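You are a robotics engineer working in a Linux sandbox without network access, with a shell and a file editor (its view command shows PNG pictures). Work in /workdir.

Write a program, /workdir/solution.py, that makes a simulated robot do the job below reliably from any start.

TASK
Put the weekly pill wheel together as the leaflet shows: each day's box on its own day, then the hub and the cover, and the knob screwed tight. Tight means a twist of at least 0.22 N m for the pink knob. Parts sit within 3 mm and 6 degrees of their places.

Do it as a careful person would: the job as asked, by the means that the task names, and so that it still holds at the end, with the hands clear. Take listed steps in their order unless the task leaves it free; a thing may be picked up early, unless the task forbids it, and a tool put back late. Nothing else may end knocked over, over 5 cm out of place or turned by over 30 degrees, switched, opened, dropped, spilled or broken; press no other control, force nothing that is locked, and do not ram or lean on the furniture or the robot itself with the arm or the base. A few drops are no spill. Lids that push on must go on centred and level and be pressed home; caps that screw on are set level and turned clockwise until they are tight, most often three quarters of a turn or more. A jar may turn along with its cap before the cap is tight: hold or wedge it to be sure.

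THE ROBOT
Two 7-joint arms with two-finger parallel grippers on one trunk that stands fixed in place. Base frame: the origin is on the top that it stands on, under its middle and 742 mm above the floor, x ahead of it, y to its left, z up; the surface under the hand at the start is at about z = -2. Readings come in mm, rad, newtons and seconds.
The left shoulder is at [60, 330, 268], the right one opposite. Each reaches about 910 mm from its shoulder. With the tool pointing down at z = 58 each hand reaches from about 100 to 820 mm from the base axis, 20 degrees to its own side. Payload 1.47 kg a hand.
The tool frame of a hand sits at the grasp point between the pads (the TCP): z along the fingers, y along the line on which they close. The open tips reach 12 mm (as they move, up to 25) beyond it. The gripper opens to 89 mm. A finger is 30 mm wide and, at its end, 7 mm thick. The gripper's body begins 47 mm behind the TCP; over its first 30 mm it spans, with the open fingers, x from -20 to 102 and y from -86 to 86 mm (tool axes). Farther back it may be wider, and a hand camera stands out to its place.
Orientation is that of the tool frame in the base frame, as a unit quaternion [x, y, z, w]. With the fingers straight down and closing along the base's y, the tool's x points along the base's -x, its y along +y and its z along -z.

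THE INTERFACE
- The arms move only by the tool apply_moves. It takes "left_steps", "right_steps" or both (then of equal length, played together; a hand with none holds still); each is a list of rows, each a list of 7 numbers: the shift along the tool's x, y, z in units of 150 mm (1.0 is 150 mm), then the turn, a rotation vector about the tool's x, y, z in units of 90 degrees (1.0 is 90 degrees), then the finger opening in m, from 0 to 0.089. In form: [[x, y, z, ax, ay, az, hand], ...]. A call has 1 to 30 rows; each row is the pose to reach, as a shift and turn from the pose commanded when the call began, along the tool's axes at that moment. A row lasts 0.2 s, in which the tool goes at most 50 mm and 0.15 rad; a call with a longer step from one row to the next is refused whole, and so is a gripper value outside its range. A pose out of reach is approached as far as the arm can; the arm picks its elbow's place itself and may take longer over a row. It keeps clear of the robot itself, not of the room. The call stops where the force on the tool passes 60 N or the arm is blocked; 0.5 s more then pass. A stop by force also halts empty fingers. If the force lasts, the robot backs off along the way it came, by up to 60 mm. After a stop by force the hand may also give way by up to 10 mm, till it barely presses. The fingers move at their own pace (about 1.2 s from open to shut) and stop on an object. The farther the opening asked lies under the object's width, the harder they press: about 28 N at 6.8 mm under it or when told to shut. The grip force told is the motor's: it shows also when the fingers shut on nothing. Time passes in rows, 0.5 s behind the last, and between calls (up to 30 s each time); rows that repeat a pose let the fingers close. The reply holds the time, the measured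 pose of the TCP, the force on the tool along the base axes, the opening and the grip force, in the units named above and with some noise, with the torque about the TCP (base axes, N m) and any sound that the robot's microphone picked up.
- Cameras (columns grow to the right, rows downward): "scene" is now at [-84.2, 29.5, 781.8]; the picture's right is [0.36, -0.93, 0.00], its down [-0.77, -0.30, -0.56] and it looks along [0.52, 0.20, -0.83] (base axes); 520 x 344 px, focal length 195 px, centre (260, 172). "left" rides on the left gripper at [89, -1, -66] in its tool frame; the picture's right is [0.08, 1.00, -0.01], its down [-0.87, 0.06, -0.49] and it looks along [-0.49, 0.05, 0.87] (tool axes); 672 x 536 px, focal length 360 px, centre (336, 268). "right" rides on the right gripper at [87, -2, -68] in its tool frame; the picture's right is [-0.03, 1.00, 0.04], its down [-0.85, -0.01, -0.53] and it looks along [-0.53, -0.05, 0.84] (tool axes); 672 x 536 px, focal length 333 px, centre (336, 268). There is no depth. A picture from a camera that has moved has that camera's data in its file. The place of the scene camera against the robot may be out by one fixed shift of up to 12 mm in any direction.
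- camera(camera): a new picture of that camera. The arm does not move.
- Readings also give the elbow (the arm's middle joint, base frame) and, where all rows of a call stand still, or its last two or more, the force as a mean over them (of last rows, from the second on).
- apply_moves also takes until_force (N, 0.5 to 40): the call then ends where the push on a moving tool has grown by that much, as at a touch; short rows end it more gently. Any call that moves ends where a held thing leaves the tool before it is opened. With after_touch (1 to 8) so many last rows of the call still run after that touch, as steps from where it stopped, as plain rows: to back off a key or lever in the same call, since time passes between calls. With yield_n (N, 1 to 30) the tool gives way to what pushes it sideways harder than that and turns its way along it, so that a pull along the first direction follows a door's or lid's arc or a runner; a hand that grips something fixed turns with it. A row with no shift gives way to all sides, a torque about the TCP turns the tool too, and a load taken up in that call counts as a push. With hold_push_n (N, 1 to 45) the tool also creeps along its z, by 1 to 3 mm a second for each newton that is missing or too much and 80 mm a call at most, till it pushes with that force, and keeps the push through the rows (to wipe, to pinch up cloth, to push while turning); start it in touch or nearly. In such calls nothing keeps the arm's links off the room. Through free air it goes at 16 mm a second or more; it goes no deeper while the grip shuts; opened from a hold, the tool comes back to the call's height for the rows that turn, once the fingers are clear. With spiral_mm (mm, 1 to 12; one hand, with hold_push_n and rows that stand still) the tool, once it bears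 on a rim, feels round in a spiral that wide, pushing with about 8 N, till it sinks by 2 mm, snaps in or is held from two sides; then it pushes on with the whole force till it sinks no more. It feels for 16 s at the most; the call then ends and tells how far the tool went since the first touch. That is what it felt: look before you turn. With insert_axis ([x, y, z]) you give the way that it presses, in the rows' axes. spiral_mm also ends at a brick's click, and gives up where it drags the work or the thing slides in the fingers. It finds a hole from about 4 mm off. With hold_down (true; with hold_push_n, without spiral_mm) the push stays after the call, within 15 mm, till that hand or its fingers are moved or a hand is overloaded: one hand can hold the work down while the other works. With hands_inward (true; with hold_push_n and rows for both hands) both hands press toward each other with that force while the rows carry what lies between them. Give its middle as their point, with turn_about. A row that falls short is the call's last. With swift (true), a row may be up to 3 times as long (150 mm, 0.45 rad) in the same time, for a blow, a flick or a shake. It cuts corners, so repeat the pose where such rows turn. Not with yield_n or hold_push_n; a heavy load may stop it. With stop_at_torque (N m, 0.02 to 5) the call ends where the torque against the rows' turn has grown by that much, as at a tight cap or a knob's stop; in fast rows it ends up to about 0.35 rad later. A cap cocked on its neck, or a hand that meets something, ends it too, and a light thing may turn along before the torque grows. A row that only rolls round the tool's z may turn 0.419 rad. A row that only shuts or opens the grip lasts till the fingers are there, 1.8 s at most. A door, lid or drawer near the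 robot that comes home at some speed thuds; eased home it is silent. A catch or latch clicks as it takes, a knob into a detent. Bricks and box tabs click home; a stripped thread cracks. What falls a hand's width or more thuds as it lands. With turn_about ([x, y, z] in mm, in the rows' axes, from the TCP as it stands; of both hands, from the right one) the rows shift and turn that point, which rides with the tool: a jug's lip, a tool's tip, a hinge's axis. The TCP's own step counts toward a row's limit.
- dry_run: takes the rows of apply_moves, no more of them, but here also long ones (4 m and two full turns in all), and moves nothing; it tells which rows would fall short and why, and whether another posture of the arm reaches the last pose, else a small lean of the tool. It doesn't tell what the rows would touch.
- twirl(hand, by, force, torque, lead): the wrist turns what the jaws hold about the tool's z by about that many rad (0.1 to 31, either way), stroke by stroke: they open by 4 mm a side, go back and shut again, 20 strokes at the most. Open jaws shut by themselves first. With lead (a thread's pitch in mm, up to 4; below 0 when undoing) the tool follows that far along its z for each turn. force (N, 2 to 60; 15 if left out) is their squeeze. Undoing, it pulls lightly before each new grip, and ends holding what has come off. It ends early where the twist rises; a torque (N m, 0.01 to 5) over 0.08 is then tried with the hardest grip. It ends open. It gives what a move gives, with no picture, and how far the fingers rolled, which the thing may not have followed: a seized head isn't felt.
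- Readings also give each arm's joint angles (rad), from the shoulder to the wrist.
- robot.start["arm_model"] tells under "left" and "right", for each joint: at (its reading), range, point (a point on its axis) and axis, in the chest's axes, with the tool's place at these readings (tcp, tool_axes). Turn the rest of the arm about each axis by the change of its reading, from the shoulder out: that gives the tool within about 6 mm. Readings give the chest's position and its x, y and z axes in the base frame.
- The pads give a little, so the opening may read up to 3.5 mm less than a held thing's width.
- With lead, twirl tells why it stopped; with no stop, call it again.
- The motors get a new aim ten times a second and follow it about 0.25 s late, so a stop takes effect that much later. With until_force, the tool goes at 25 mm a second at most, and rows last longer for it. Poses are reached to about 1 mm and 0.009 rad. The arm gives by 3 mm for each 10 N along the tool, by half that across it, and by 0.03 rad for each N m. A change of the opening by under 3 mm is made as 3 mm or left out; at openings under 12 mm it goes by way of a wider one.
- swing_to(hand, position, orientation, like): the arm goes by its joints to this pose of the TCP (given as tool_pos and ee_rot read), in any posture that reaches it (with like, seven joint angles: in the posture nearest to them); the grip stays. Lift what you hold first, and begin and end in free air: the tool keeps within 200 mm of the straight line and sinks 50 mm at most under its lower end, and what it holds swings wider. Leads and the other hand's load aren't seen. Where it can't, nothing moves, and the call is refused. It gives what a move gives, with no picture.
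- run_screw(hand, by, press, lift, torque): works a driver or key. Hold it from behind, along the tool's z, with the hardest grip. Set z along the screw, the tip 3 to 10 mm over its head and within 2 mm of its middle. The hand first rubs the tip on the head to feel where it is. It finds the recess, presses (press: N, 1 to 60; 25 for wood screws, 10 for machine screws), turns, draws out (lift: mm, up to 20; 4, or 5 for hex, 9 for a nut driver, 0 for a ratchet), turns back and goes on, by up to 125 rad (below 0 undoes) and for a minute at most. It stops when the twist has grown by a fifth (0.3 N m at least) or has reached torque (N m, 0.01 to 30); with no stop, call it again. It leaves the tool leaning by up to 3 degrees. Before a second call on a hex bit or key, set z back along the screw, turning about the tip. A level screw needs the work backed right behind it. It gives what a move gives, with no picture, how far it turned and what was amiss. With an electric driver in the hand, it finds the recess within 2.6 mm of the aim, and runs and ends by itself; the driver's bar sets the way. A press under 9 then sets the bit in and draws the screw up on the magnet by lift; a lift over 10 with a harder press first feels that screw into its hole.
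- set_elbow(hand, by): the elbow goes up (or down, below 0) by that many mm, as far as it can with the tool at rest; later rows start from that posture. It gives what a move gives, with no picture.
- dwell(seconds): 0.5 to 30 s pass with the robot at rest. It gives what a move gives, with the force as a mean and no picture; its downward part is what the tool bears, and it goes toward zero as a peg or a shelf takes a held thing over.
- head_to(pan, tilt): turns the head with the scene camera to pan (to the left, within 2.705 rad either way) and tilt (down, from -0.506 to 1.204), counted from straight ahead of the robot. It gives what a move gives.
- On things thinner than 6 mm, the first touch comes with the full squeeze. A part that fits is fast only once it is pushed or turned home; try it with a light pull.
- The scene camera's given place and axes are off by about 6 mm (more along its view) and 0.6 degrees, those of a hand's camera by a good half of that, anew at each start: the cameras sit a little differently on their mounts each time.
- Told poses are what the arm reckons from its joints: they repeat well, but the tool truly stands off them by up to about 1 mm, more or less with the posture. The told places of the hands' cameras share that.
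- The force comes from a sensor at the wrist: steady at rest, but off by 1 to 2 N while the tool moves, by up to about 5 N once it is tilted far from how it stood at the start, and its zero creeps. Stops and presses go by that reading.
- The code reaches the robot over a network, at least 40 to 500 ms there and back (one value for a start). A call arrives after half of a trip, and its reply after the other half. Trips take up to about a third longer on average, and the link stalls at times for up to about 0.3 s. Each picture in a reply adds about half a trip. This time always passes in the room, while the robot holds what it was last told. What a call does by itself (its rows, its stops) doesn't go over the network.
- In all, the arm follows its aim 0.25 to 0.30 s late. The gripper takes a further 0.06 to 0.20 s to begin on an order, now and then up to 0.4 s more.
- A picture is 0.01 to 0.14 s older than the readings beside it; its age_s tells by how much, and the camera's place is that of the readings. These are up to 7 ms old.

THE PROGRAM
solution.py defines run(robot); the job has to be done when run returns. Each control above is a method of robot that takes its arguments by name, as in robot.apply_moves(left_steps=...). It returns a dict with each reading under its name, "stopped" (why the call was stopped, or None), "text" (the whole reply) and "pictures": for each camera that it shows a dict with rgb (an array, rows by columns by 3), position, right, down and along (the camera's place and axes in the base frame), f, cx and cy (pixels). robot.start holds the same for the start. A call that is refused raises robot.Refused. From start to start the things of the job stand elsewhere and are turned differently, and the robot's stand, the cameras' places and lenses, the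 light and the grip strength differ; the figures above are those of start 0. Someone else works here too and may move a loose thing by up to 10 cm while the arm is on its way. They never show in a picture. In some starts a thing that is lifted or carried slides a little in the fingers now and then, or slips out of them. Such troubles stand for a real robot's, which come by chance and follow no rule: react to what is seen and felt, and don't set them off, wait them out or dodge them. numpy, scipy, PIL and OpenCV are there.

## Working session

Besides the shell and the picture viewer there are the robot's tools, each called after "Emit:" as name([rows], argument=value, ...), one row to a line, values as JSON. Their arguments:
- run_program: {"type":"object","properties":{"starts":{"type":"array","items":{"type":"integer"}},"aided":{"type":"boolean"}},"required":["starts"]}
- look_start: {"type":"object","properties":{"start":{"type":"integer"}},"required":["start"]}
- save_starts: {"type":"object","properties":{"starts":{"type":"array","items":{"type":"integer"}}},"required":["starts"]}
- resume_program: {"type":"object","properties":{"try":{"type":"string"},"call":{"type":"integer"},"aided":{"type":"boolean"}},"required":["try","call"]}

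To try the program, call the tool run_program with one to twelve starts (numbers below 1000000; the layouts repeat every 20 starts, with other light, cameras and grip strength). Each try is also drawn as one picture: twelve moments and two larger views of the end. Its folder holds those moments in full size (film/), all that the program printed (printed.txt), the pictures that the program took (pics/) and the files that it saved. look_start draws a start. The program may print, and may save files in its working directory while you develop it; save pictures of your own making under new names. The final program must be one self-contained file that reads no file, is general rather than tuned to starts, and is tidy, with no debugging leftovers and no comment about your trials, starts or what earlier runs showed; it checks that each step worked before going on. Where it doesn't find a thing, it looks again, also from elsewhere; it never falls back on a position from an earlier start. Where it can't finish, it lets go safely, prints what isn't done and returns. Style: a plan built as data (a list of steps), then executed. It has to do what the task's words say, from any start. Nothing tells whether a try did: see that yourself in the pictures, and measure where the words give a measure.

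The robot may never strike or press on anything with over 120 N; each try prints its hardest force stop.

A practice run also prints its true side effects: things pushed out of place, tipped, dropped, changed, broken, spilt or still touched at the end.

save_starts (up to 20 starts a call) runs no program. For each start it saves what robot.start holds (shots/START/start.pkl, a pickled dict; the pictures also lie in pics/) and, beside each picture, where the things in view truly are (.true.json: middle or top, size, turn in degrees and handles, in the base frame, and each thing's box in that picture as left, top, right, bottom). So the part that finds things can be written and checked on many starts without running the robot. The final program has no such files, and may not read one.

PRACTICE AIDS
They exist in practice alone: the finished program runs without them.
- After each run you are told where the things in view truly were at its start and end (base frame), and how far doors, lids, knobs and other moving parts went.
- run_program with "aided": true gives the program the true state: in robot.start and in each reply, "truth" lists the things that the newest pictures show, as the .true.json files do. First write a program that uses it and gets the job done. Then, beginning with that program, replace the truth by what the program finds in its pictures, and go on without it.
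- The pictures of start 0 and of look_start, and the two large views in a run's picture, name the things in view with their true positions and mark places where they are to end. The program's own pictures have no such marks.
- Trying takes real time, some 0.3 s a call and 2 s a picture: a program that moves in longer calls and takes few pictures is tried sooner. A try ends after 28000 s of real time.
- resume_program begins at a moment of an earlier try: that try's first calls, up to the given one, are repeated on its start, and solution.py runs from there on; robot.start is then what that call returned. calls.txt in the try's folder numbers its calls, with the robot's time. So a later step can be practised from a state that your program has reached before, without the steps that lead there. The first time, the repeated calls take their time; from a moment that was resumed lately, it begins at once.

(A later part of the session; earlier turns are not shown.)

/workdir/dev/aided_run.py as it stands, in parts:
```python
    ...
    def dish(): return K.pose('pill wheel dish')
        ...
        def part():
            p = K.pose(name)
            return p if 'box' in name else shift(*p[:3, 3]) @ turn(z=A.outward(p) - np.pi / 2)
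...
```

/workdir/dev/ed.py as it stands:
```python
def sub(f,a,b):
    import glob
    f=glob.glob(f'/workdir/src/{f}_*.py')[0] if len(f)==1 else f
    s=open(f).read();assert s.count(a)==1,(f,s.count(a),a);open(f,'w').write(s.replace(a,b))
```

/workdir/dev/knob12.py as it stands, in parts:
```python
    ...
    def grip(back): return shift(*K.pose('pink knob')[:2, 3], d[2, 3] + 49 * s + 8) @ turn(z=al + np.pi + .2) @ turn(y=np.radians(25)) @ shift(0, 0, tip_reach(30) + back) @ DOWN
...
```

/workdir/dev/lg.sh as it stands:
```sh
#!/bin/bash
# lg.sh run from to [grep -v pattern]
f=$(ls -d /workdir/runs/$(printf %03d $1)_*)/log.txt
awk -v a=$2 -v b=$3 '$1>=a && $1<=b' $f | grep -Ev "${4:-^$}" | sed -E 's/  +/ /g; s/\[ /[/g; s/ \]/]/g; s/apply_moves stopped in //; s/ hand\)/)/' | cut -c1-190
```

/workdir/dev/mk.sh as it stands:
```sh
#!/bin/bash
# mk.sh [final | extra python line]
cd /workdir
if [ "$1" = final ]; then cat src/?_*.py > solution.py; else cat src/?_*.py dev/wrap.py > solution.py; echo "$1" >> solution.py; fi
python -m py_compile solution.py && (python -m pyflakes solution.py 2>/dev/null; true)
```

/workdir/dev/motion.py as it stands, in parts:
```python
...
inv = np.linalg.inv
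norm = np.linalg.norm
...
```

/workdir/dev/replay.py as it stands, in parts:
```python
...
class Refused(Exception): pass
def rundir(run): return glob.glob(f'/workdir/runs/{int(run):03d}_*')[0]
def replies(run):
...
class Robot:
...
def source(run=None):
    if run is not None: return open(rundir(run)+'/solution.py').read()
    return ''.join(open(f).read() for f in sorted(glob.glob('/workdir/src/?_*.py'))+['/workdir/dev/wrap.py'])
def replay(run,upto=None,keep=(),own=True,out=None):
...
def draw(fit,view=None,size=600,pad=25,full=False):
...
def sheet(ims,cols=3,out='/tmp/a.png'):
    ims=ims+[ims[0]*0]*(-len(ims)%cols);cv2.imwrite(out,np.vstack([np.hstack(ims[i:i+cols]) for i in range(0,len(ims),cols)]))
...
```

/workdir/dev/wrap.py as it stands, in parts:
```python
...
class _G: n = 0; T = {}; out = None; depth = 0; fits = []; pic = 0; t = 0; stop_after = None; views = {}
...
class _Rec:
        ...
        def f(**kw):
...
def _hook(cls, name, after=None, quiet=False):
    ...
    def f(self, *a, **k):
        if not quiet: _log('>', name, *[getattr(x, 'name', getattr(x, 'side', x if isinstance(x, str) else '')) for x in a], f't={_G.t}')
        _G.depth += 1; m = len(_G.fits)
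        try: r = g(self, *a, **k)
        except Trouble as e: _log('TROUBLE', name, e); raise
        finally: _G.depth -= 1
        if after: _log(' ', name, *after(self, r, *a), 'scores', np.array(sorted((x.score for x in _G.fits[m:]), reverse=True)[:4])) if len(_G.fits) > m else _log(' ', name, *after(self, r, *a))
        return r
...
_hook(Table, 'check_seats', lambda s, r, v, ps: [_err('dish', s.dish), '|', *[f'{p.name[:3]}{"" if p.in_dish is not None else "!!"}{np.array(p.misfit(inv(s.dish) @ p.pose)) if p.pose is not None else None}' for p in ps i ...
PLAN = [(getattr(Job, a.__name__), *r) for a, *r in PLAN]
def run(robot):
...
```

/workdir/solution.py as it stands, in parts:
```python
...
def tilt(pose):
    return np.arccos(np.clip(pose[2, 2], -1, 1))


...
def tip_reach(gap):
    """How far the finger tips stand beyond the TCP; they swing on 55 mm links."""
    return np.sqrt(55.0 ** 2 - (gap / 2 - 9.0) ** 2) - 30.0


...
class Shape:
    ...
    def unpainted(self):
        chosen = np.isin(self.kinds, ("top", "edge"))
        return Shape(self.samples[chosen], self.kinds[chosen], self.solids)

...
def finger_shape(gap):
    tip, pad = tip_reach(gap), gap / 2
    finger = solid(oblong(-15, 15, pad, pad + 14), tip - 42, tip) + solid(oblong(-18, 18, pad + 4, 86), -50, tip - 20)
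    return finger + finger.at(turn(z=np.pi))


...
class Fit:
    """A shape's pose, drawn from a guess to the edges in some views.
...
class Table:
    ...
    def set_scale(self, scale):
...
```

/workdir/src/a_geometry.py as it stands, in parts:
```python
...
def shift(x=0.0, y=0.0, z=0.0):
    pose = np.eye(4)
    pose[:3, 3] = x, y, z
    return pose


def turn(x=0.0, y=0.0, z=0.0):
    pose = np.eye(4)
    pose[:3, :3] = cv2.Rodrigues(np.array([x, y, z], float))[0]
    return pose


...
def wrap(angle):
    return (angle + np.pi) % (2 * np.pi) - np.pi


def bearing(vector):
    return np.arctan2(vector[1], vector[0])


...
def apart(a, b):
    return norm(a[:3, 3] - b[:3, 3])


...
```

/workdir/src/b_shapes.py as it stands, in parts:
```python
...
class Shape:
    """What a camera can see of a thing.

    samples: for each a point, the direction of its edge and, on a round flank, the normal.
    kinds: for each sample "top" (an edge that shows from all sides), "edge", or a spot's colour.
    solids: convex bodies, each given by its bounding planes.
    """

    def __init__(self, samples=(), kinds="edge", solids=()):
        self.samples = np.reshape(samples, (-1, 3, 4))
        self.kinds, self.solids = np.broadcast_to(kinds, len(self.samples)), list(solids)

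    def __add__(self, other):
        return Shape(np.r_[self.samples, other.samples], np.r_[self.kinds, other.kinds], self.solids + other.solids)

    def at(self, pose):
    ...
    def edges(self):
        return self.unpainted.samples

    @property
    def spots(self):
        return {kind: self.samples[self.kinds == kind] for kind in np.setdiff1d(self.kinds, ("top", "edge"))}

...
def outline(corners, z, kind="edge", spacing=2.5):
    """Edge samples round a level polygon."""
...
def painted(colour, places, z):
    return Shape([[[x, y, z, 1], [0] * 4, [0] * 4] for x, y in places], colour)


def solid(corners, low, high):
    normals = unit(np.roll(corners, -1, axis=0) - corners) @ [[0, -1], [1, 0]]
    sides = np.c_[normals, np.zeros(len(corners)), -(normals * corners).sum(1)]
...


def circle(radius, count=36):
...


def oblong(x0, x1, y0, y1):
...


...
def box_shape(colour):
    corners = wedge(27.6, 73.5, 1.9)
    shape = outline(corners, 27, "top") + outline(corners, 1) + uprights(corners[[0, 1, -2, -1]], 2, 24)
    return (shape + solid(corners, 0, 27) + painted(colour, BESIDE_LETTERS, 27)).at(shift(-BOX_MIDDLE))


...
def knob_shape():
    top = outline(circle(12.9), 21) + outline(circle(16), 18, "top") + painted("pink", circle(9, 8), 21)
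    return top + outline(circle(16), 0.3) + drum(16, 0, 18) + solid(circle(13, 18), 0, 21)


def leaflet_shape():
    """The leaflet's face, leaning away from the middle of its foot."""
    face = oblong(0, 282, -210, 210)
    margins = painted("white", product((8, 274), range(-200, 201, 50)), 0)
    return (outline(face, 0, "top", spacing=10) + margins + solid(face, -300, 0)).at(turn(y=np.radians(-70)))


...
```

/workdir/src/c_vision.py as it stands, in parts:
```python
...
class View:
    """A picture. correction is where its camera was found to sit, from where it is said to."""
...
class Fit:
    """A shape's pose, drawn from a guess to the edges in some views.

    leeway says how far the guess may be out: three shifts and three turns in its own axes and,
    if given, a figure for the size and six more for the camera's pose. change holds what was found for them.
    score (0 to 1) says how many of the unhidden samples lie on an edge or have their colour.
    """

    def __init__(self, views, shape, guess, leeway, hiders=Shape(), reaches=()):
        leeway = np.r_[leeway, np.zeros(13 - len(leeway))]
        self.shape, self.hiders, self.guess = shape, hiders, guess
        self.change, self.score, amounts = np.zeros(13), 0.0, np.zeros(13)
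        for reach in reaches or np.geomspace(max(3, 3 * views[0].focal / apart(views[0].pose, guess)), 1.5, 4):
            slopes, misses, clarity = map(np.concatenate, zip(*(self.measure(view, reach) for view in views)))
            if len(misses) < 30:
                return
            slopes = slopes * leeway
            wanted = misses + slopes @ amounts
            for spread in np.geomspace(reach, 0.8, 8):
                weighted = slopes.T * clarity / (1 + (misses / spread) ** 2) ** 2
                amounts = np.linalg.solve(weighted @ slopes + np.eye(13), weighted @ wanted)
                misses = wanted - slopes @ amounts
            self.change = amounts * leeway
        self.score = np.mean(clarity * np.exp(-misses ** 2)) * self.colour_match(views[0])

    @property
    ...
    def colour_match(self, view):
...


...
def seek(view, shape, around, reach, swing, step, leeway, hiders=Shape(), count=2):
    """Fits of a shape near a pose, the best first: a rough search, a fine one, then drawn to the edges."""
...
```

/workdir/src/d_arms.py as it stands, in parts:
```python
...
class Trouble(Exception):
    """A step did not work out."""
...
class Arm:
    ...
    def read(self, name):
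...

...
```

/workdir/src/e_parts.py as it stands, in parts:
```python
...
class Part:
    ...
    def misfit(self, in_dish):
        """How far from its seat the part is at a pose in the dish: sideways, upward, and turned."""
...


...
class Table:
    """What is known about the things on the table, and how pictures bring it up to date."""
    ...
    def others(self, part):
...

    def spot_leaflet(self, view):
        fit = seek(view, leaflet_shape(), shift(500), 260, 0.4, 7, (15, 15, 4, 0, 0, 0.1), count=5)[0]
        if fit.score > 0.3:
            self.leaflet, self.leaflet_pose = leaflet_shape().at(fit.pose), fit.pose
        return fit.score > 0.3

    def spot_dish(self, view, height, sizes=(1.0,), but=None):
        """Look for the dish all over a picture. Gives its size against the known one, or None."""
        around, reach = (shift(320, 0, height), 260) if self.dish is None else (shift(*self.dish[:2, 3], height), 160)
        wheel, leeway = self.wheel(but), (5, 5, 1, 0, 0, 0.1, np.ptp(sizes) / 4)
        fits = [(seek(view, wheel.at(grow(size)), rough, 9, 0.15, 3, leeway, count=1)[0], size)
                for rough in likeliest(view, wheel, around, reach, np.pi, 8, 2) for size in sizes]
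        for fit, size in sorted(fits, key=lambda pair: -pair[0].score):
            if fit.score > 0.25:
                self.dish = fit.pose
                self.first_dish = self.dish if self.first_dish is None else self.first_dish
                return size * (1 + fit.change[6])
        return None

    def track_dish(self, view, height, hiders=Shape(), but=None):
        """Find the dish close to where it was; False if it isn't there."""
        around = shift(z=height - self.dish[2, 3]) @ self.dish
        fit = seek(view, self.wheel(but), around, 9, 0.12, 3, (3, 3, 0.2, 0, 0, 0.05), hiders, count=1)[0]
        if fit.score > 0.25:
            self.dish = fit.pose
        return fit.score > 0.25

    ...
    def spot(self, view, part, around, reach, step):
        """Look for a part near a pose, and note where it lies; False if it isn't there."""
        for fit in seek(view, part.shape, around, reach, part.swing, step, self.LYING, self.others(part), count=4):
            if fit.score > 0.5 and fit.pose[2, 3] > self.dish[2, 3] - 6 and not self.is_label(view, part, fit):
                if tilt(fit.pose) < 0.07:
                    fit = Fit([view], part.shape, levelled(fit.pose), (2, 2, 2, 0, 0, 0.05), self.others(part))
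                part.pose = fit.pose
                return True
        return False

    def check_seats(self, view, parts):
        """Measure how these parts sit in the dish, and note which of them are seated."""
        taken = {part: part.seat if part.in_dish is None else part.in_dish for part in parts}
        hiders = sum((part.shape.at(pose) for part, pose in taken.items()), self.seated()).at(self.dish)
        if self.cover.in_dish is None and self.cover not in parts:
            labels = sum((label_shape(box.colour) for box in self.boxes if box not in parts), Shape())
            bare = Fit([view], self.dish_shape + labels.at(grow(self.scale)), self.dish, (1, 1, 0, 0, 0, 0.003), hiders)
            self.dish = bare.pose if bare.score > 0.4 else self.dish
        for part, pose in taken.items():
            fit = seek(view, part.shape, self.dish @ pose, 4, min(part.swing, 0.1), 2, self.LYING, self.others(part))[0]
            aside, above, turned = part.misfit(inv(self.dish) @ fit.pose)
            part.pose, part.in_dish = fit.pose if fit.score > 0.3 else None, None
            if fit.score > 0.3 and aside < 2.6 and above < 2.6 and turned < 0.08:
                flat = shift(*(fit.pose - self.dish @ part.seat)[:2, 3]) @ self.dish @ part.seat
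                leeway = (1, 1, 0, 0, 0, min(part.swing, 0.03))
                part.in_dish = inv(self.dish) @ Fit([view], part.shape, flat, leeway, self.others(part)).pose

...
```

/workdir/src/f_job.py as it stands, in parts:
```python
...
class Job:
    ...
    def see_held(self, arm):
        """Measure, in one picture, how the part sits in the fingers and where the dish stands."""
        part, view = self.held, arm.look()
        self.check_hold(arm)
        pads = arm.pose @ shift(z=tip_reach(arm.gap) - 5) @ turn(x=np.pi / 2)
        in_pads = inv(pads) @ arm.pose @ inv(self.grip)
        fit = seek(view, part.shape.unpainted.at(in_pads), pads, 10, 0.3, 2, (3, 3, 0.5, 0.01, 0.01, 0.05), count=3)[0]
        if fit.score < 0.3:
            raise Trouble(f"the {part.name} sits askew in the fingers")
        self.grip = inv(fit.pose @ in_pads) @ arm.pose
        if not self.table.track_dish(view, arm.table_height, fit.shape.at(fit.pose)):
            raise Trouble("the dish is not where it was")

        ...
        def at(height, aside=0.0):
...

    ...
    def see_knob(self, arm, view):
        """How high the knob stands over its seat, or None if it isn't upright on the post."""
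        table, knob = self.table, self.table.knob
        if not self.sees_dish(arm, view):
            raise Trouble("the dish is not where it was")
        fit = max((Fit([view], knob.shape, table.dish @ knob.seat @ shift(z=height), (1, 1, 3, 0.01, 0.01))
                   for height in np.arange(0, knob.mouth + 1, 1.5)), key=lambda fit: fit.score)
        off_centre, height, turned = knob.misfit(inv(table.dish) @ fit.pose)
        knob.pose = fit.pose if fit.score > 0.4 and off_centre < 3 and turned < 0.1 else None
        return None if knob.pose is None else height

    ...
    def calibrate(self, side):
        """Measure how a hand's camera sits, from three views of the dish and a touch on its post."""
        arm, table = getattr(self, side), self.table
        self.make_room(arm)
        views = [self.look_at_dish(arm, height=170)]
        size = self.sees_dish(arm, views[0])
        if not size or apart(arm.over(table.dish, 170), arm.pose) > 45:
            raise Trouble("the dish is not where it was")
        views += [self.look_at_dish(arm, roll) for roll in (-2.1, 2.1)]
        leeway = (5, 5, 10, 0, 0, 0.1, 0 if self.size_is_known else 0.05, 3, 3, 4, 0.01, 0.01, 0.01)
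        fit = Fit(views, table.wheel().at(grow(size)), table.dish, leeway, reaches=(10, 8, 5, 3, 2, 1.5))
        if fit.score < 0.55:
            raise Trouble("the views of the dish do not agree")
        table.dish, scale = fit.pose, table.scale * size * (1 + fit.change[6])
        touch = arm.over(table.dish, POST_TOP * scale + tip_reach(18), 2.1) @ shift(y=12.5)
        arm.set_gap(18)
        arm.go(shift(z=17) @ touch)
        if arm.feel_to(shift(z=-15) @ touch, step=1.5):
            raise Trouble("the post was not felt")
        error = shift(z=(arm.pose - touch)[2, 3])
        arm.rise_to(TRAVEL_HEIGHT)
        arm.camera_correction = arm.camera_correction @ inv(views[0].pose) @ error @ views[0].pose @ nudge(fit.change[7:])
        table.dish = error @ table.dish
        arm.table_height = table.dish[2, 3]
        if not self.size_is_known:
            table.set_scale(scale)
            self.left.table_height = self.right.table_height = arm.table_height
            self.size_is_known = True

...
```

View /tmp/a.png

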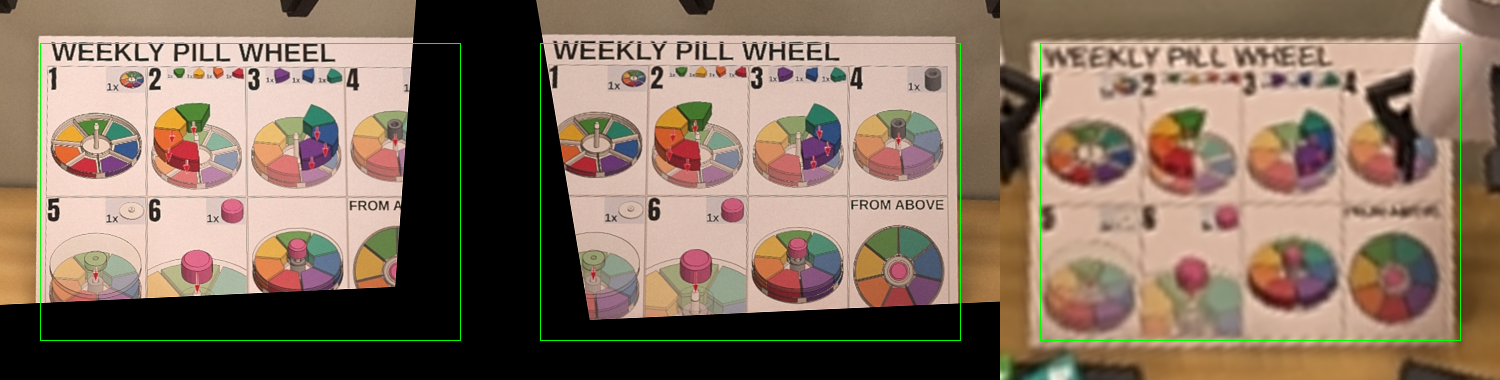

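```bash
cd /workdir && python - <<'EOF'
exec(open('dev/ed.py').read())
sub('b','''    """The leaflet's face, leaning away from the middle of its foot."""
    face = oblong(0, 282, -210, 210)
    margins = painted("white", product((8, 274), range(-200, 201, 50)), 0)
    return (outline(face, 0, "top", spacing=10) + margins + solid(face, -300, 0)).at(turn(y=np.radians(-70)))
''','''    """The leaflet's face with its last drawing, leaning away from the middle of its foot."""
    face = oblong(0, 297, -210, 210)
    lines = outline(face, 0, "top", spacing=10) + outline(circle(45) + (62, -150), 0, "top", spacing=10)
    paper = painted("white", product((6, 120, 250), range(-200, 201, 100)), 0)
    return (lines + paper + solid(face, -300, 0)).at(turn(y=np.radians(-62)))
''')
sub('c','''    score (0 to 1) says how many of the unhidden samples lie on an edge or have their colour.
''','''    support is the share of the unhidden samples that lie on an edge, colour that of the spots with their colour.
''')
sub('c','''        self.change, self.score, amounts = np.zeros(13), 0.0, np.zeros(13)
        for reach in reaches or np.geomspace(max(3, 3 * views[0].focal / apart(views[0].pose, guess)), 1.5, 4):
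''','''        self.change, self.support, self.colour, amounts = np.zeros(13), 0.0, 0.0, np.zeros(13)
        zoom = views[0].focal / apart(views[0].pose, guess)
        for reach in reaches or np.geomspace(max(3, 3 * zoom), max(1.5, 0.7 * zoom), 4):
''')
sub('c','''        self.score = np.mean(clarity * np.exp(-misses ** 2)) * self.colour_match(views[0])
''','''        self.support = np.mean(clarity * np.exp(-misses ** 2 / (0.7 + 0.15 * zoom ** 2)))
        self.colour = self.colour_match(views[0])

    @property
    def score(self):
        return self.support * self.colour

    def is_good(self, least_support):
        return self.support > least_support and self.colour > 0.3
''')
sub('e','''        if fit.score > 0.3:
            self.leaflet, self.leaflet_pose = leaflet_shape().at(fit.pose), fit.pose
        return fit.score > 0.3
''','''        if fit.is_good(0.35):
            self.leaflet, self.leaflet_pose = leaflet_shape().at(fit.pose), fit.pose
        return fit.is_good(0.35)
''')
sub('e','''            if fit.score > 0.25:
                self.dish = fit.pose
                self.first_dish''','''            if fit.is_good(0.35):
                self.dish = fit.pose
                self.first_dish''')
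sub('e','''        if fit.score > 0.25:
            self.dish = fit.pose
        return fit.score > 0.25
''','''        if fit.is_good(0.35):
            self.dish = fit.pose
        return fit.is_good(0.35)
''')
sub('e','''            if fit.score > 0.5 and fit.pose''','''            if fit.is_good(0.6) and fit.pose''')
sub('e','''bare.score > 0.4''','''bare.is_good(0.5)''')
sub('e','''            fit = seek(view, part.shape, self.dish @ pose, 4, min(part.swing, 0.1), 2, self.LYING, self.others(part))[0]
            aside, above, turned = part.misfit(inv(self.dish) @ fit.pose)
            part.pose, part.in_dish = fit.pose if fit.score > 0.3 else None, None
            if fit.score > 0.3 and aside''','''            shape = part.shape.unpainted
            fit = seek(view, shape, self.dish @ pose, 4, min(part.swing, 0.1), 2, self.LYING, self.others(part))[0]
            aside, above, turned = part.misfit(inv(self.dish) @ fit.pose)
            part.pose, part.in_dish = fit.pose if fit.is_good(0.55) else None, None
            if fit.is_good(0.55) and aside''')
sub('f','''        if fit.score < 0.3:
            raise Trouble(f"the {part.name} sits askew''','''        if not fit.is_good(0.5):
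            raise Trouble(f"the {part.name} sits askew''')
sub('f','''fit.score > 0.4 and off_centre''','''fit.is_good(0.5) and off_centre''')
sub('f','''        if fit.score < 0.55:''','''        if not fit.is_good(0.6):''')
sub('dev/wrap.py','''np.array(sorted((x.score for x in _G.fits[m:]), reverse=True)[:4]))''',"""' '.join(dict.fromkeys(f'{x.support * 100:.0f}/{x.colour * 100:.0f}' for x in sorted(_G.fits[m:], key=lambda x: -x.score)[:4])))""")
EOF
cat > dev/t8.py <<'EOF'
import sys;sys.path.insert(0,'/workdir/dev')
from replay import *
exec(source());_G.out=io.StringIO()
for d in sorted(glob.glob('/workdir/shots/*'),key=lambda d:int(d.split('/')[-1])):
    j=json.load(open(d+'/pics/000_scene.true.json'));j=j if isinstance(j,list) else j['things'];T={x['name']:x for x in j}
    st=pickle.load(open(d+'/start.pkl','rb'));v=View(st['pictures']['scene']);t=Table();_G.fits=[];r=t.spot_leaflet(v);f=max(_G.fits,key=lambda f:f.score)
    x=T['pill wheel leaflet'];_G.fits=[];s=t.spot_dish(v,0,(.94,1,1.06));g=max(_G.fits,key=lambda f:f.score)
    print(d.split('/')[-1],int(r),((t.leaflet_pose@shift(96.5))[:2,3]-x['centre'][:2]).round(),round(np.degrees(bearing(t.leaflet_pose[:,0]))-90-x['yaw']),f'{f.support:.2f}/{f.colour:.2f}','|',s and (t.dish[:2,3]-T['pill wheel dish']['centre'][:2]).round(),f'{g.support:.2f}/{g.colour:.2f}',end=' ;; ' if int(d.split('/')[-1])%2==0 else '\n')
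EOF
python dev/t8.py
```

```text
0 1 [-5.  8.] 0 0.73/0.69 | [-9.  7.] 0.71/0.51 ;; 1 1 [  3. -11.] 0 0.78/0.94 | [ 0. -9.] 0.80/0.91
2 1 [-6.  2.] 0 0.72/1.00 | [-7.  3.] 0.78/0.81 ;; 3 1 [ 1. -9.] 0 0.76/0.88 | [-3. -8.] 0.72/0.67
4 1 [ -3. -13.] 0 0.76/0.94 | [ -6. -11.] 0.73/0.76 ;; 5 1 [13. -3.] 0 0.71/0.75 | [ 9. -4.] 0.74/0.69
6 1 [ -6. -13.] 1 0.73/0.75 | [-10. -15.] 0.75/0.63 ;; 7 1 [-11.  -1.] 0 0.77/0.88 | [-11.  -1.] 0.78/0.77
8 1 [10. 14.] 0 0.73/0.88 | [ 9. 16.] 0.77/0.93 ;; 9 1 [-19.  19.] 0 0.69/0.69 | [-23.  19.] 0.73/0.68
10 1 [ 3. 11.] 1 0.69/0.94 | [ 2. 11.] 0.75/0.76 ;; 11 1 [21.  2.] 0 0.78/0.88 | [15.  4.] 0.80/0.92
12 1 [5. 1.] 0 0.76/1.00 | [6. 1.] 0.80/0.73 ;; 13 1 [-19.   4.] 0 0.72/0.94 | [-25.   8.] 0.80/0.87
14 1 [-8.  9.] 2 0.74/0.94 | [-10.   7.] 0.73/0.86 ;; 15 1 [-4. -3.] 1 0.77/1.00 | [-10.  -4.] 0.75/0.85
16 1 [1. 3.] 0 0.65/0.88 | [-4.  3.] 0.69/0.48 ;; 17 1 [11. -5.] 0 0.76/0.94 | [11. -5.] 0.76/0.84
18 1 [-3. -3.] 0 0.77/1.00 | [-10.  -1.] 0.81/0.81 ;; 19 1 [ 6. -4.] 0 0.73/0.88 | [ 4. -5.] 0.75/0.78
20 1 [-6. -3.] 1 0.71/1.00 | [-10.  -3.] 0.72/0.84 ;; 21 1 [ 6. -6.] -1 0.78/1.00 | [ 7. -2.] 0.75/0.87
22 1 [-6.  9.] -1 0.69/1.00 | [-17.   9.] 0.76/0.89 ;; 23 1 [-1.  1.] -1 0.80/0.94 | [-6.  5.] 0.74/0.86
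36 1 [ 3. -3.] 0 0.74/0.88 | [-0. -1.] 0.69/0.76 ;; 40 1 [-8. -4.] 1 0.72/0.81 | [-9. -4.] 0.75/0.84 ;; 41 1 [-9.  5.] 1 0.74/0.69 | [-13.   4.] 0.75/0.58
1003 1 [6. 6.] 0 0.76/1.00 | [2. 6.] 0.70/0.51
55512 1 [-4. 10.] 0 0.76/0.94 | [-5. 11.] 0.71/0.75 ;; 
```

```bash
cd /workdir && mkdir -p data && cat > dev/held_data.py <<'EOF'
"""held_data.py run... : in-hand pictures with truth -> data/held_RUN.pkl"""
import sys;sys.path.insert(0,'/workdir/dev')
from replay import *
for run in sys.argv[1:]:
    ns={};exec(compile(source(run),'solution.py','exec'),ns);G=ns['_G'];G.out=io.StringIO();J=ns['Job'];R=Robot(run,None);seqs=[]
    pick,see=J.pick,J.see_held
    def p2(s,part,g): pick(s,part,g);seqs.append(dict(name=part.name,scale=part.scale,grip=s.grip.copy(),looks=[]))
    def s2(s,arm):
        part=s.held
        try: return see(s,arm)
        finally: seqs[-1]['looks'].append(dict(n=G.n,pic=R.all[R.i][2]['pictures'][arm.side],corr=arm.camera_correction.copy(),tool=arm.pose,gap=arm.gap,truth={x['name']:x for x in R.all[R.i][2].get('truth',[])}.get(ns['_tn'](part.name))))
    J.pick,J.see_held=p2,s2
    import contextlib
    try:
        with contextlib.redirect_stdout(io.StringIO()): ns['run'](R)
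    except Stop: pass
    pickle.dump(seqs,open(f'/workdir/data/held_{run}.pkl','wb'));print(run,R.i,sum(len(s['looks']) for s in seqs))
EOF
time python dev/held_data.py 37 38
cat > dev/held_test.py <<'EOF'
import sys;sys.path.insert(0,'/workdir/dev')
from replay import *
exec(''.join(open(f).read() for f in sorted(glob.glob('/workdir/src/?_*.py'))))
np.set_printoptions(suppress=True,precision=1,linewidth=200)
def test(est,runs='*',show=1.8,pics=False):
    E=[];ims=[]
    for f in sorted(glob.glob(f'/workdir/data/held_{runs}.pkl')):
        for q in pickle.load(open(f,'rb')):
            t=Table();t.set_scale(q['scale']);part=[p for p in t.parts if p.name==q['name']][0];grip=q['grip']
            for l in q['looks']:
                x=l['truth']
                if not x or x['tilt']>20: break
                v=View({**l['pic'],'rgb':cv2.imread(l['pic']['file'])[...,::-1]},l['corr'],finger_shape(l['gap']).at(l['tool']))
                pose,fit=est(v,part,l['tool'],l['gap'],grip);grip=inv(pose)@l['tool']
                e=(pose@shift(z=part.height/2))[:3,3]-x['centre'];e=e@l['tool'][:3,:3];dt=np.degrees(tilt(pose))-x['tilt']
                E.append([*e,dt,fit.support])
                if norm(e[:2])>show or abs(dt)>3 or fit.support<.5:
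                    print(f[-7:-4],l['n'],q['name'],e,f'{dt:.1f}/{x["tilt"]} {fit.support:.2f}');fit.n=l['n']
                    if pics: ims.append(draw(fit,v,400))
    E=np.array(E);print(len(E),'mean',E.mean(0).round(2).tolist(),'sd',E.std(0).round(2).tolist())
    if ims: sheet(ims[:12],4)
def base(v,part,tool,gap,grip):
    pads=tool@shift(z=tip_reach(gap)-5)@turn(x=np.pi/2);ip=inv(pads)@tool@inv(grip)
    fit=seek(v,part.shape.unpainted.at(ip),pads,10,.3,2,(3,3,.5,.01,.01,.05),count=3)[0]
    return fit.pose@ip,fit
def stay(v,part,tool,gap,grip,bonus=.08,lee=(.3,.3,.3,.003,.003,.005)):
    pads=tool@shift(z=tip_reach(gap)-5)@turn(x=np.pi/2);ip=inv(pads)@tool@inv(grip);sh=part.shape.unpainted.at(ip)
    fit=seek(v,sh,pads,10,.3,2,(3,3,.5,.01,.01,.05),count=3)[0]
    same=Fit([v],sh,pads,lee,reaches=(3,2))
    if same.support+bonus>fit.support: fit=same
    return fit.pose@ip,fit
if __name__=='__main__':
    test(base,pics=True);test(stay)
EOF
time python dev/held_test.py
```

```text
37 366 28
38 536 41
_37 46 green box [-3.1 -0.6  2.9] -0.4/1 0.75
_38 86 yellow box [-4.8 -0.7  4.8] 2.8/1 0.70
_38 145 red box [-0.3  0.7  0.8] 3.7/3 0.80
_38 172 purple box [ 1.9 -0.5 -2.1] 0.4/1 0.68
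_38 527 knob [ 9.2 -0.5 -6. ] 25.1/0 0.46
58 mean [-0.18, -0.28, 0.11, 0.68, 0.78] sd [1.55, 0.43, 1.23, 3.33, 0.08]
_38 145 red box [-0.3  0.7  0.8] 3.7/3 0.80
_38 172 purple box [ 1.9 -0.5 -2.1] 0.3/1 0.68
_38 527 knob [ 9.2 -0.5 -6. ] 25.1/0 0.46
58 mean [0.01, -0.26, -0.05, 0.57, 0.77] sd [1.36, 0.42, 0.98, 3.32, 0.08]
real	2m17.166s
user	2m15.395s
sys	0m1.818s

real	0m12.620s
user	0m12.690s
sys	0m0.124s
```

View /tmp/a.png

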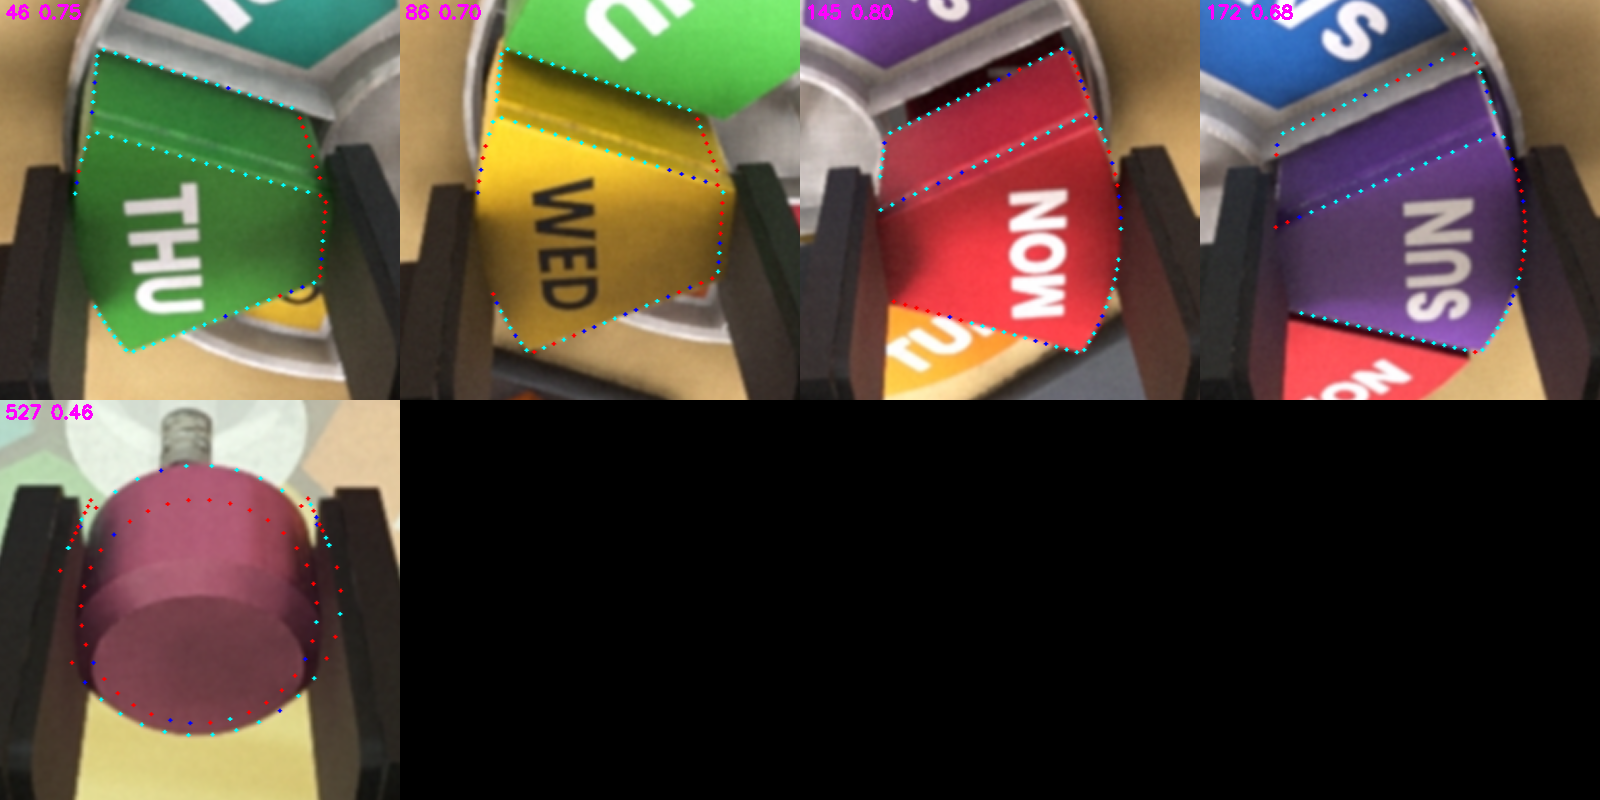

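```bash
cd /workdir && python - <<'EOF'
exec(open('dev/ed.py').read())
f='dev/held_test.py'
sub(f,'''        for q in pickle.load(open(f,'rb')):
''','''        R=replies(f.split('_')[-1][:-4])
        for q in pickle.load(open(f,'rb')):
''')
sub(f,'''                pose,fit=est(''','''                T={x['name']:x for x in R[l['n']][2]['truth']};tp=lambda x:shift(*x['centre'][:2],x['foot_top_z'][0])@turn(z=np.radians(x['yaw']-90))
                v.hid=sum((s.at(tp(T[n])) for n,s in [('pill wheel dish',t.dish_shape)]+[(b.colour+' day box',b.shape) for b in t.boxes if b is not part] if n in T),Shape())
                pose,fit=est(''')
s=open(f).read();s=s[:s.index('def base(')]+'''def var(bonus=.08,lee=(.3,.3,.3,.003,.003,.005),top=False,lee2=(3,3,.5,.01,.01,.05),hid=True):
  def est(v,part,tool,gap,grip):
    pads=tool@shift(z=tip_reach(gap)-5)@turn(x=np.pi/2);ip=inv(pads)@tool@inv(grip);sh=part.shape.unpainted;h=v.hid if hid else Shape()
    if top and part.swing: c=sh.samples[:,0,2]>1.5;sh=Shape(sh.samples[c],sh.kinds[c],sh.solids)
    sh=sh.at(ip)
    fit=seek(v,sh,pads,10,.3,2,lee2,h,count=3)[0]
    same=Fit([v],sh,pads,lee,h,reaches=(3,2))
    if same.support+bonus>fit.support: fit=same
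    return fit.pose@ip,fit
  return est
if __name__=='__main__':
    for kw in eval(sys.argv[1]): print(kw);test(var(**kw),pics=True,runs=sys.argv[2] if len(sys.argv)>2 else '*')
'''
open(f,'w').write(s)
sub('b','''top = outline(circle(12.9), 21) + outline''','''top = outline(circle(12.9), 21, "top") + outline''')
EOF
python dev/held_test.py "[dict(bonus=-1),dict(bonus=-1,top=True),dict(top=True),dict()]"; dev/lg.sh 38 520 528
```

```text
{'bonus': -1}
_38 145 red box [-0.3  0.7  0.8] 3.7/3 0.80
_38 149 red box [-2.6  0.   1.3] -1.3/5 0.85
58 mean [-0.26, -0.26, 0.13, 0.2, 0.83] sd [0.58, 0.43, 0.56, 0.76, 0.05]
{'bonus': -1, 'top': True}
_38 149 red box [-2.5  0.   1.2] -1.1/5 0.86
58 mean [-0.44, -0.26, 0.24, 0.14, 0.83] sd [0.48, 0.43, 0.56, 0.61, 0.05]
{'top': True}
58 mean [-0.4, -0.25, 0.21, 0.07, 0.82] sd [0.51, 0.42, 0.56, 0.5, 0.05]
{}
_38 145 red box [-0.3  0.7  0.8] 3.7/3 0.80
_38 149 red box [-0.6 -0.4  0.8] -4.5/5 0.78
58 mean [-0.18, -0.26, 0.08, 0.1, 0.81] sd [0.48, 0.43, 0.51, 0.92, 0.05]
 523 pick knob lean 0.00 True roll -0.04 gap -0.60 room 104.38
 527 track_dish False at [305.4 68.5 -9.] tilt 0.0/0 err [2.4 2.5 -1.] -0.7 yaw -135.0 scores [0.21 0.08]
 527 TROUBLE see_held the dish is not where it was
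 527 TROUBLE screw_on the dish is not where it was
 527 > recover t=912.3
 527 > set_down t=912.3
```

```bash
cd /workdir && python - <<'EOF'
exec(open('dev/ed.py').read())
sub('b','''    kinds: for each sample "top" (an edge that shows from all sides), "edge", or a spot's colour.
    solids: convex bodies, each given by its bounding planes.
    """
''','''    kinds: for each sample a spot's colour, or "top" (an edge that shows from all sides), "foot" (one that is
    easily mistaken for those behind it) or "edge".
    solids: convex bodies, each given by its bounding planes.
    """
    EDGES = ("top", "edge", "foot")
''')
sub('b','''    @property
    def unpainted(self):
''','''    @property
    def plain(self):
''')
sub('b','''        return self.unpainted.samples
''','''        return self.samples[np.isin(self.kinds, self.EDGES)]
''')
sub('b','''np.setdiff1d(self.kinds, ("top", "edge"))''','''np.setdiff1d(self.kinds, self.EDGES)''')
sub('b','''outline(corners, 1) +''','''outline(corners, 1, "foot") +''')
sub('e','''part.shape.unpainted''','''part.shape.plain''')
sub('f','''        fit = seek(view, part.shape.unpainted.at(in_pads), pads, 10, 0.3, 2, (3, 3, 0.5, 0.01, 0.01, 0.05), count=3)[0]
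''','''        shape, others = part.shape.plain.at(in_pads), self.table.others(part)
        stayed = Fit([view], shape, pads, (0.3, 0.3, 0.3, 0.003, 0.003, 0.005), others, reaches=(3, 2))
        slid = seek(view, shape, pads, 10, 0.3, 2, (3, 3, 0.5, 0.01, 0.01, 0.05), others, count=3)[0]
        fit = slid if slid.support > stayed.support + 0.08 else stayed
''')
sub('f','''            table.set_scale(scale)
''','''            table.set_scale(scale)
            table.correct_first_sight()
''')
sub('e','''    def track_dish(''','''    def correct_first_sight(self):
        """The scene camera's place is out by one shift; the dish, once measured, shows by which."""
        if apart(self.dish, self.first_dish) < 35:
            way = shift(*(self.dish - self.first_dish)[:3, 3])
            self.leaflet, self.first_dish = self.leaflet.at(way), self.dish

    def track_dish(''')
sub('dev/wrap.py','''PLAN = [(getattr''','''def _collect():
    pick, see, seqs = Job.pick, Job.see_held, []
    def p2(s, part, g): pick(s, part, g); seqs.append(dict(name=part.name, scale=part.scale, grip=s.grip.copy(), looks=[]))
    def s2(s, arm):
        part = s.held
        try: return see(s, arm)
        finally:
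            seqs[-1]['looks'].append(dict(n=_G.n, side=arm.side, corr=arm.camera_correction.copy(), tool=arm.pose, gap=arm.gap))
            if s.link.robot.f: _pk.dump(seqs, open('held.pkl', 'wb'))
    Job.pick, Job.see_held = p2, s2
_collect()
PLAN = [(getattr''')
EOF
dev/mk.sh
```

```text
(no output)
```

Emit:
run_program(starts=[36,0], aided=true)

```text
start 36: the program ran to its end; ended at 631 s after 385 calls; force stops 0; side effects: none; picture: runs/039_start36/film.png
truly, at the start (base frame, mm): pill wheel dish middle [303.0, 67.0, 20.0], turned -134.0 degrees; red day box middle [464.0, 233.0, 8.0], turned -147.0 degrees; orange day box middle [291.0, 219.0, 8.0], turned 87.0 degrees; yellow day box middle [360.0, 342.0, 8.0], turned 122.0 degrees; green day box middle [309.0, 308.0, 8.0], turned -106.0 degrees; teal day box middle [434.0, 350.0, 8.0], turned 84.0 degrees; blue day box middle [360.0, 237.0, 8.0], turned -176.0 degrees; purple day box middle [357.0, 410.0, 8.0], turned -105.0 degrees; gray hub middle [294.0, -309.0, 9.0], turned 124.0 degrees; clear cover middle [337.0, -180.0, 6.0], turned 4.0 degrees; pink knob middle [389.0, -323.0, 5.0], turned 134.0 degrees; pill wheel leaflet middle [623.0, 59.0, 124.0], turned -87.0 degrees; cover tray middle [341.0, -209.0, -3.0], turned -86.0 degrees; day box tray middle [370.0, 328.0, -3.0], turned -89.0 degrees; blue pajama top middle [324.0, 601.0, 21.0], its own corners (two of the hem, then the upper outer ends) [[348.0, 612.0, 4.0], [325.0, 620.0, -7.0], [258.0, 685.0, -7.0], [357.0, 503.0, 7.0]], the middle of its top edge [274.0, 580.0, -7.0], 22% lying open
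truly, at the end (base frame, mm): pill wheel dish middle [390.0, -324.0, 30.0], turned 30.0 degrees; red day box middle [414.0, -365.0, 20.0], turned 29.0 degrees; orange day box middle [372.0, -368.0, 20.0], turned -22.0 degrees; yellow day box middle [344.0, -337.0, 19.0], turned -74.0 degrees; green day box middle [351.0, -296.0, 18.0], turned -126.0 degrees; teal day box middle [387.0, -276.0, 18.0], turned -177.0 degrees; blue day box middle [425.0, -292.0, 19.0], turned 132.0 degrees; purple day box middle [438.0, -331.0, 20.0], turned 80.0 degrees; gray hub middle [390.0, -323.0, 20.0], turned -14.0 degrees; clear cover middle [390.0, -323.0, 37.0], turned -165.0 degrees; pink knob middle [390.0, -323.0, 65.0], turned 134.0 degrees; day box tray middle [370.0, 328.0, -3.0], turned -89.0 degrees; cover tray middle [340.0, -212.0, -3.0], turned -87.0 degrees; blue pajama top middle [324.0, 601.0, 21.0], its own corners (two of the hem, then the upper outer ends) [[348.0, 612.0, 4.0], [325.0, 620.0, -7.0], [258.0, 685.0, -7.0], [357.0, 503.0, 7.0]], the middle of its top edge [274.0, 580.0, -7.0], 22% lying open; pill wheel leaflet middle [623.0, 59.0, 124.0], turned -87.0 degrees
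install blue box: yellow box not seated
screw_on: the dish is not where it was
screw_on: the dish is not where it was
screw_on: the dish is not where it was
screw_on: the dish is not where it was
screw_on: the dish is not where it was
screw_on: the dish is not where it was
not done: screw_on, tighten, inspect

start 0: the program ran to its end; ended at 639 s after 347 calls; force stops 0; side effects: none; picture: runs/039_start0/film.png
truly, at the start (base frame, mm): pill wheel dish middle [255.0, 46.0, 30.0], turned -91.0 degrees; red day box middle [330.0, 207.0, 17.0], turned 87.0 degrees; orange day box middle [311.0, 299.0, 17.0], turned -120.0 degrees; yellow day box middle [328.0, 398.0, 17.0], turned -176.0 degrees; green day box middle [400.0, 290.0, 17.0], turned 131.0 degrees; teal day box middle [402.0, 229.0, 17.0], turned 16.0 degrees; blue day box middle [249.0, 185.0, 17.0], turned -122.0 degrees; purple day box middle [248.0, 347.0, 17.0], turned -94.0 degrees; gray hub middle [264.0, -285.0, 17.0], turned 76.0 degrees; clear cover middle [356.0, -175.0, 14.0], turned 21.0 degrees; pink knob middle [352.0, -305.0, 13.0], turned 150.0 degrees; pill wheel leaflet middle [571.0, 63.0, 131.0], turned -87.0 degrees; cover tray middle [344.0, -201.0, 3.0], turned -103.0 degrees; day box tray middle [320.0, 297.0, 4.0], turned -89.0 degrees; blue pajama top middle [287.0, 577.0, 28.0], its own corners (two of the hem, then the upper outer ends) [[311.0, 588.0, 10.0], [289.0, 596.0, -1.0], [223.0, 662.0, -1.0], [319.0, 479.0, 14.0]], the middle of its top edge [237.0, 557.0, 0.0], 22% lying open
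truly, at the end (base frame, mm): pill wheel dish middle [256.0, 46.0, 30.0], turned -90.0 degrees; red day box middle [201.0, 46.0, 18.0], turned -91.0 degrees; orange day box middle [222.0, 90.0, 18.0], turned -143.0 degrees; yellow day box middle [269.0, 99.0, 18.0], turned 166.0 degrees; green day box middle [305.0, 69.0, 18.0], turned 115.0 degrees; teal day box middle [307.0, 22.0, 18.0], turned 64.0 degrees; blue day box middle [268.0, -7.0, 18.0], turned 12.0 degrees; purple day box middle [222.0, 3.0, 18.0], turned -39.0 degrees; gray hub middle [256.0, 46.0, 19.0], turned 139.0 degrees; clear cover middle [359.0, -172.0, 14.0], turned 15.0 degrees; pink knob middle [353.0, -304.0, 13.0], turned 150.0 degrees; pill wheel leaflet middle [571.0, 63.0, 131.0], turned -87.0 degrees; day box tray middle [320.0, 297.0, 4.0], turned -89.0 degrees; cover tray middle [344.0, -200.0, 3.0], turned -103.0 degrees; blue pajama top middle [287.0, 577.0, 28.0], its own corners (two of the hem, then the upper outer ends) [[311.0, 588.0, 10.0], [289.0, 596.0, -1.0], [223.0, 662.0, -1.0], [319.0, 479.0, 14.0]], the middle of its top edge [237.0, 557.0, 0.0], 22% lying open
install cover: the dish is not where it was
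install cover: the dish is not where it was
install cover: the dish is not where it was
install cover: the dish is not where it was
install cover: the dish is not where it was
install cover: the dish is not where it was
not done: install cover, screw_on, tighten, inspect
```

```bash
cd /workdir && sed -i 's|f=$(ls -d /workdir/runs/$(printf %03d $1)_\*)/log.txt|r=${1%%/*}; s=${1#*/}; [ "$s" = "$1" ] \&\& s="*"; f=$(ls -d /workdir/runs/$(printf %03d $r)_start$s)/log.txt|' dev/lg.sh && python - <<'EOF'
exec(open('dev/ed.py').read())
sub('dev/replay.py','''def rundir(run): return glob.glob(f'/workdir/runs/{int(run):03d}_*')[0]''','''def rundir(run): r,_,s=str(run).partition('/');return glob.glob(f'/workdir/runs/{int(r):03d}_start{s or "*"}')[0]''')
EOF
grep -n "TROUBLE" runs/039_start36/log.txt | head -3;  grep -n "TROUBLE" runs/039_start0/log.txt | head -1; grep '!!' runs/039*/log.txt | cut -c1-250; for s in 36 0; do grep track_dish runs/039_start$s/log.txt | awk '{printf "%s:%s ", $1, $(NF-1)=="scores"?$NF:$(NF-1)}'; echo; done
```

```text
94: 188  TROUBLE install yellow box not seated
165: 323   TROUBLE see_held the dish is not where it was
166: 323  TROUBLE screw_on the dish is not where it was
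122: 242   TROUBLE see_held the dish is not where it was
runs/039_start36/log.txt: 185    check_seats at [302.9  64.2  -8.2] tilt 0.0/0 err [-0.1 -0.8 -0.2] -0.2 yaw -134.0 | pur!![2.55 4.78 0.09] blu[ 0.27 -0.78  0.06] at [277.4  23.8  -4.3] tilt 3.3/0 err [-0.9 -0.1 -0.3] -0.4 scores 91/100 90/100 89/100
runs/039_start36/log.txt: 188    check_seats at [302.9  64.2  -8.3] tilt 0.0/0 err [-0.1 -0.8 -0.3] -0.1 yaw -134.0 | yel!![1.77 2.52 0.08] blu[ 0.78 -0.96  0.01] at [277.6  24.1  -4.6] tilt 0.3/0 err [-1.4  0.2 -0.6] -0.5 scores 92/100 90/100
runs/039_start36/log.txt: 278    check_seats at [303.3  64.9  -8.8] tilt 0.0/0 err [ 0.3 -0.1 -0.8] 0.3 yaw -134.0 | ora!![3.25 5.92 0.07] hub[0.39 0.67 0.01] at [303.6  64.6  -3.5] tilt 0.5/0 err [-0.3 -0.3  0.5] scores 95/100 92/100
17:87/100 28:75/92 39:92/99 42:92/97 46:91/100 53:87/99 64:84/96 67:81/100 71:76/98 78:85/97 89:82/92 92:77/99 96:74/99 103:82/98 115:87/99 118:86/95 122:86/99 129:83/100 140:84/97 143:83/96 146:83/100 148:85/98 152:83/100 159:80/99 171:72/98 174:61/99 178:62/100 185:76/98 188:75/95 190:74/92 215:73/95 218:68/92 221:66/90 228:67/97 239:69/98 242:65/98 245:64/97 252:68/91 257:81/94 267:78/96 271:80/97 278:80/87 282:71/95 293:67/47 297:64/40 304:62/47 306:68/47 309:72/69 320:66/38 323:65/27 333:5/8 335:0/0 337:7/9 340:5/10 343:6/9 345:0/0 347:7/10 350:4/10 353:5/8 355:0/0 357:6/8 360:4/10 363:5/8 365:0/0 367:7/8 370:5/10 373:5/9 375:0/0 377:6/8 379:4/10 381:5/8 383:0/0 385:6/6 
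18:75/100 29:84/98 39:92/95 42:92/97 46:92/100 52:91/99 62:85/97 65:78/100 69:76/99 75:86/99 85:85/99 88:79/99 92:77/99 98:86/98 109:86/100 112:89/98 116:87/100 122:84/100 149:84/100 152:82/97 156:80/100 162:82/99 172:85/100 175:82/99 179:79/97 185:80/100 195:76/94 198:70/100 201:67/100 207:74/100 211:84/96 221:84/99 226:80/98 232:68/89 242:70/27 251:85/97 261:70/27 270:85/96 280:68/27 289:85/96 299:70/28 308:85/96 318:70/27 327:86/96 337:70/27 347:86/91 
```

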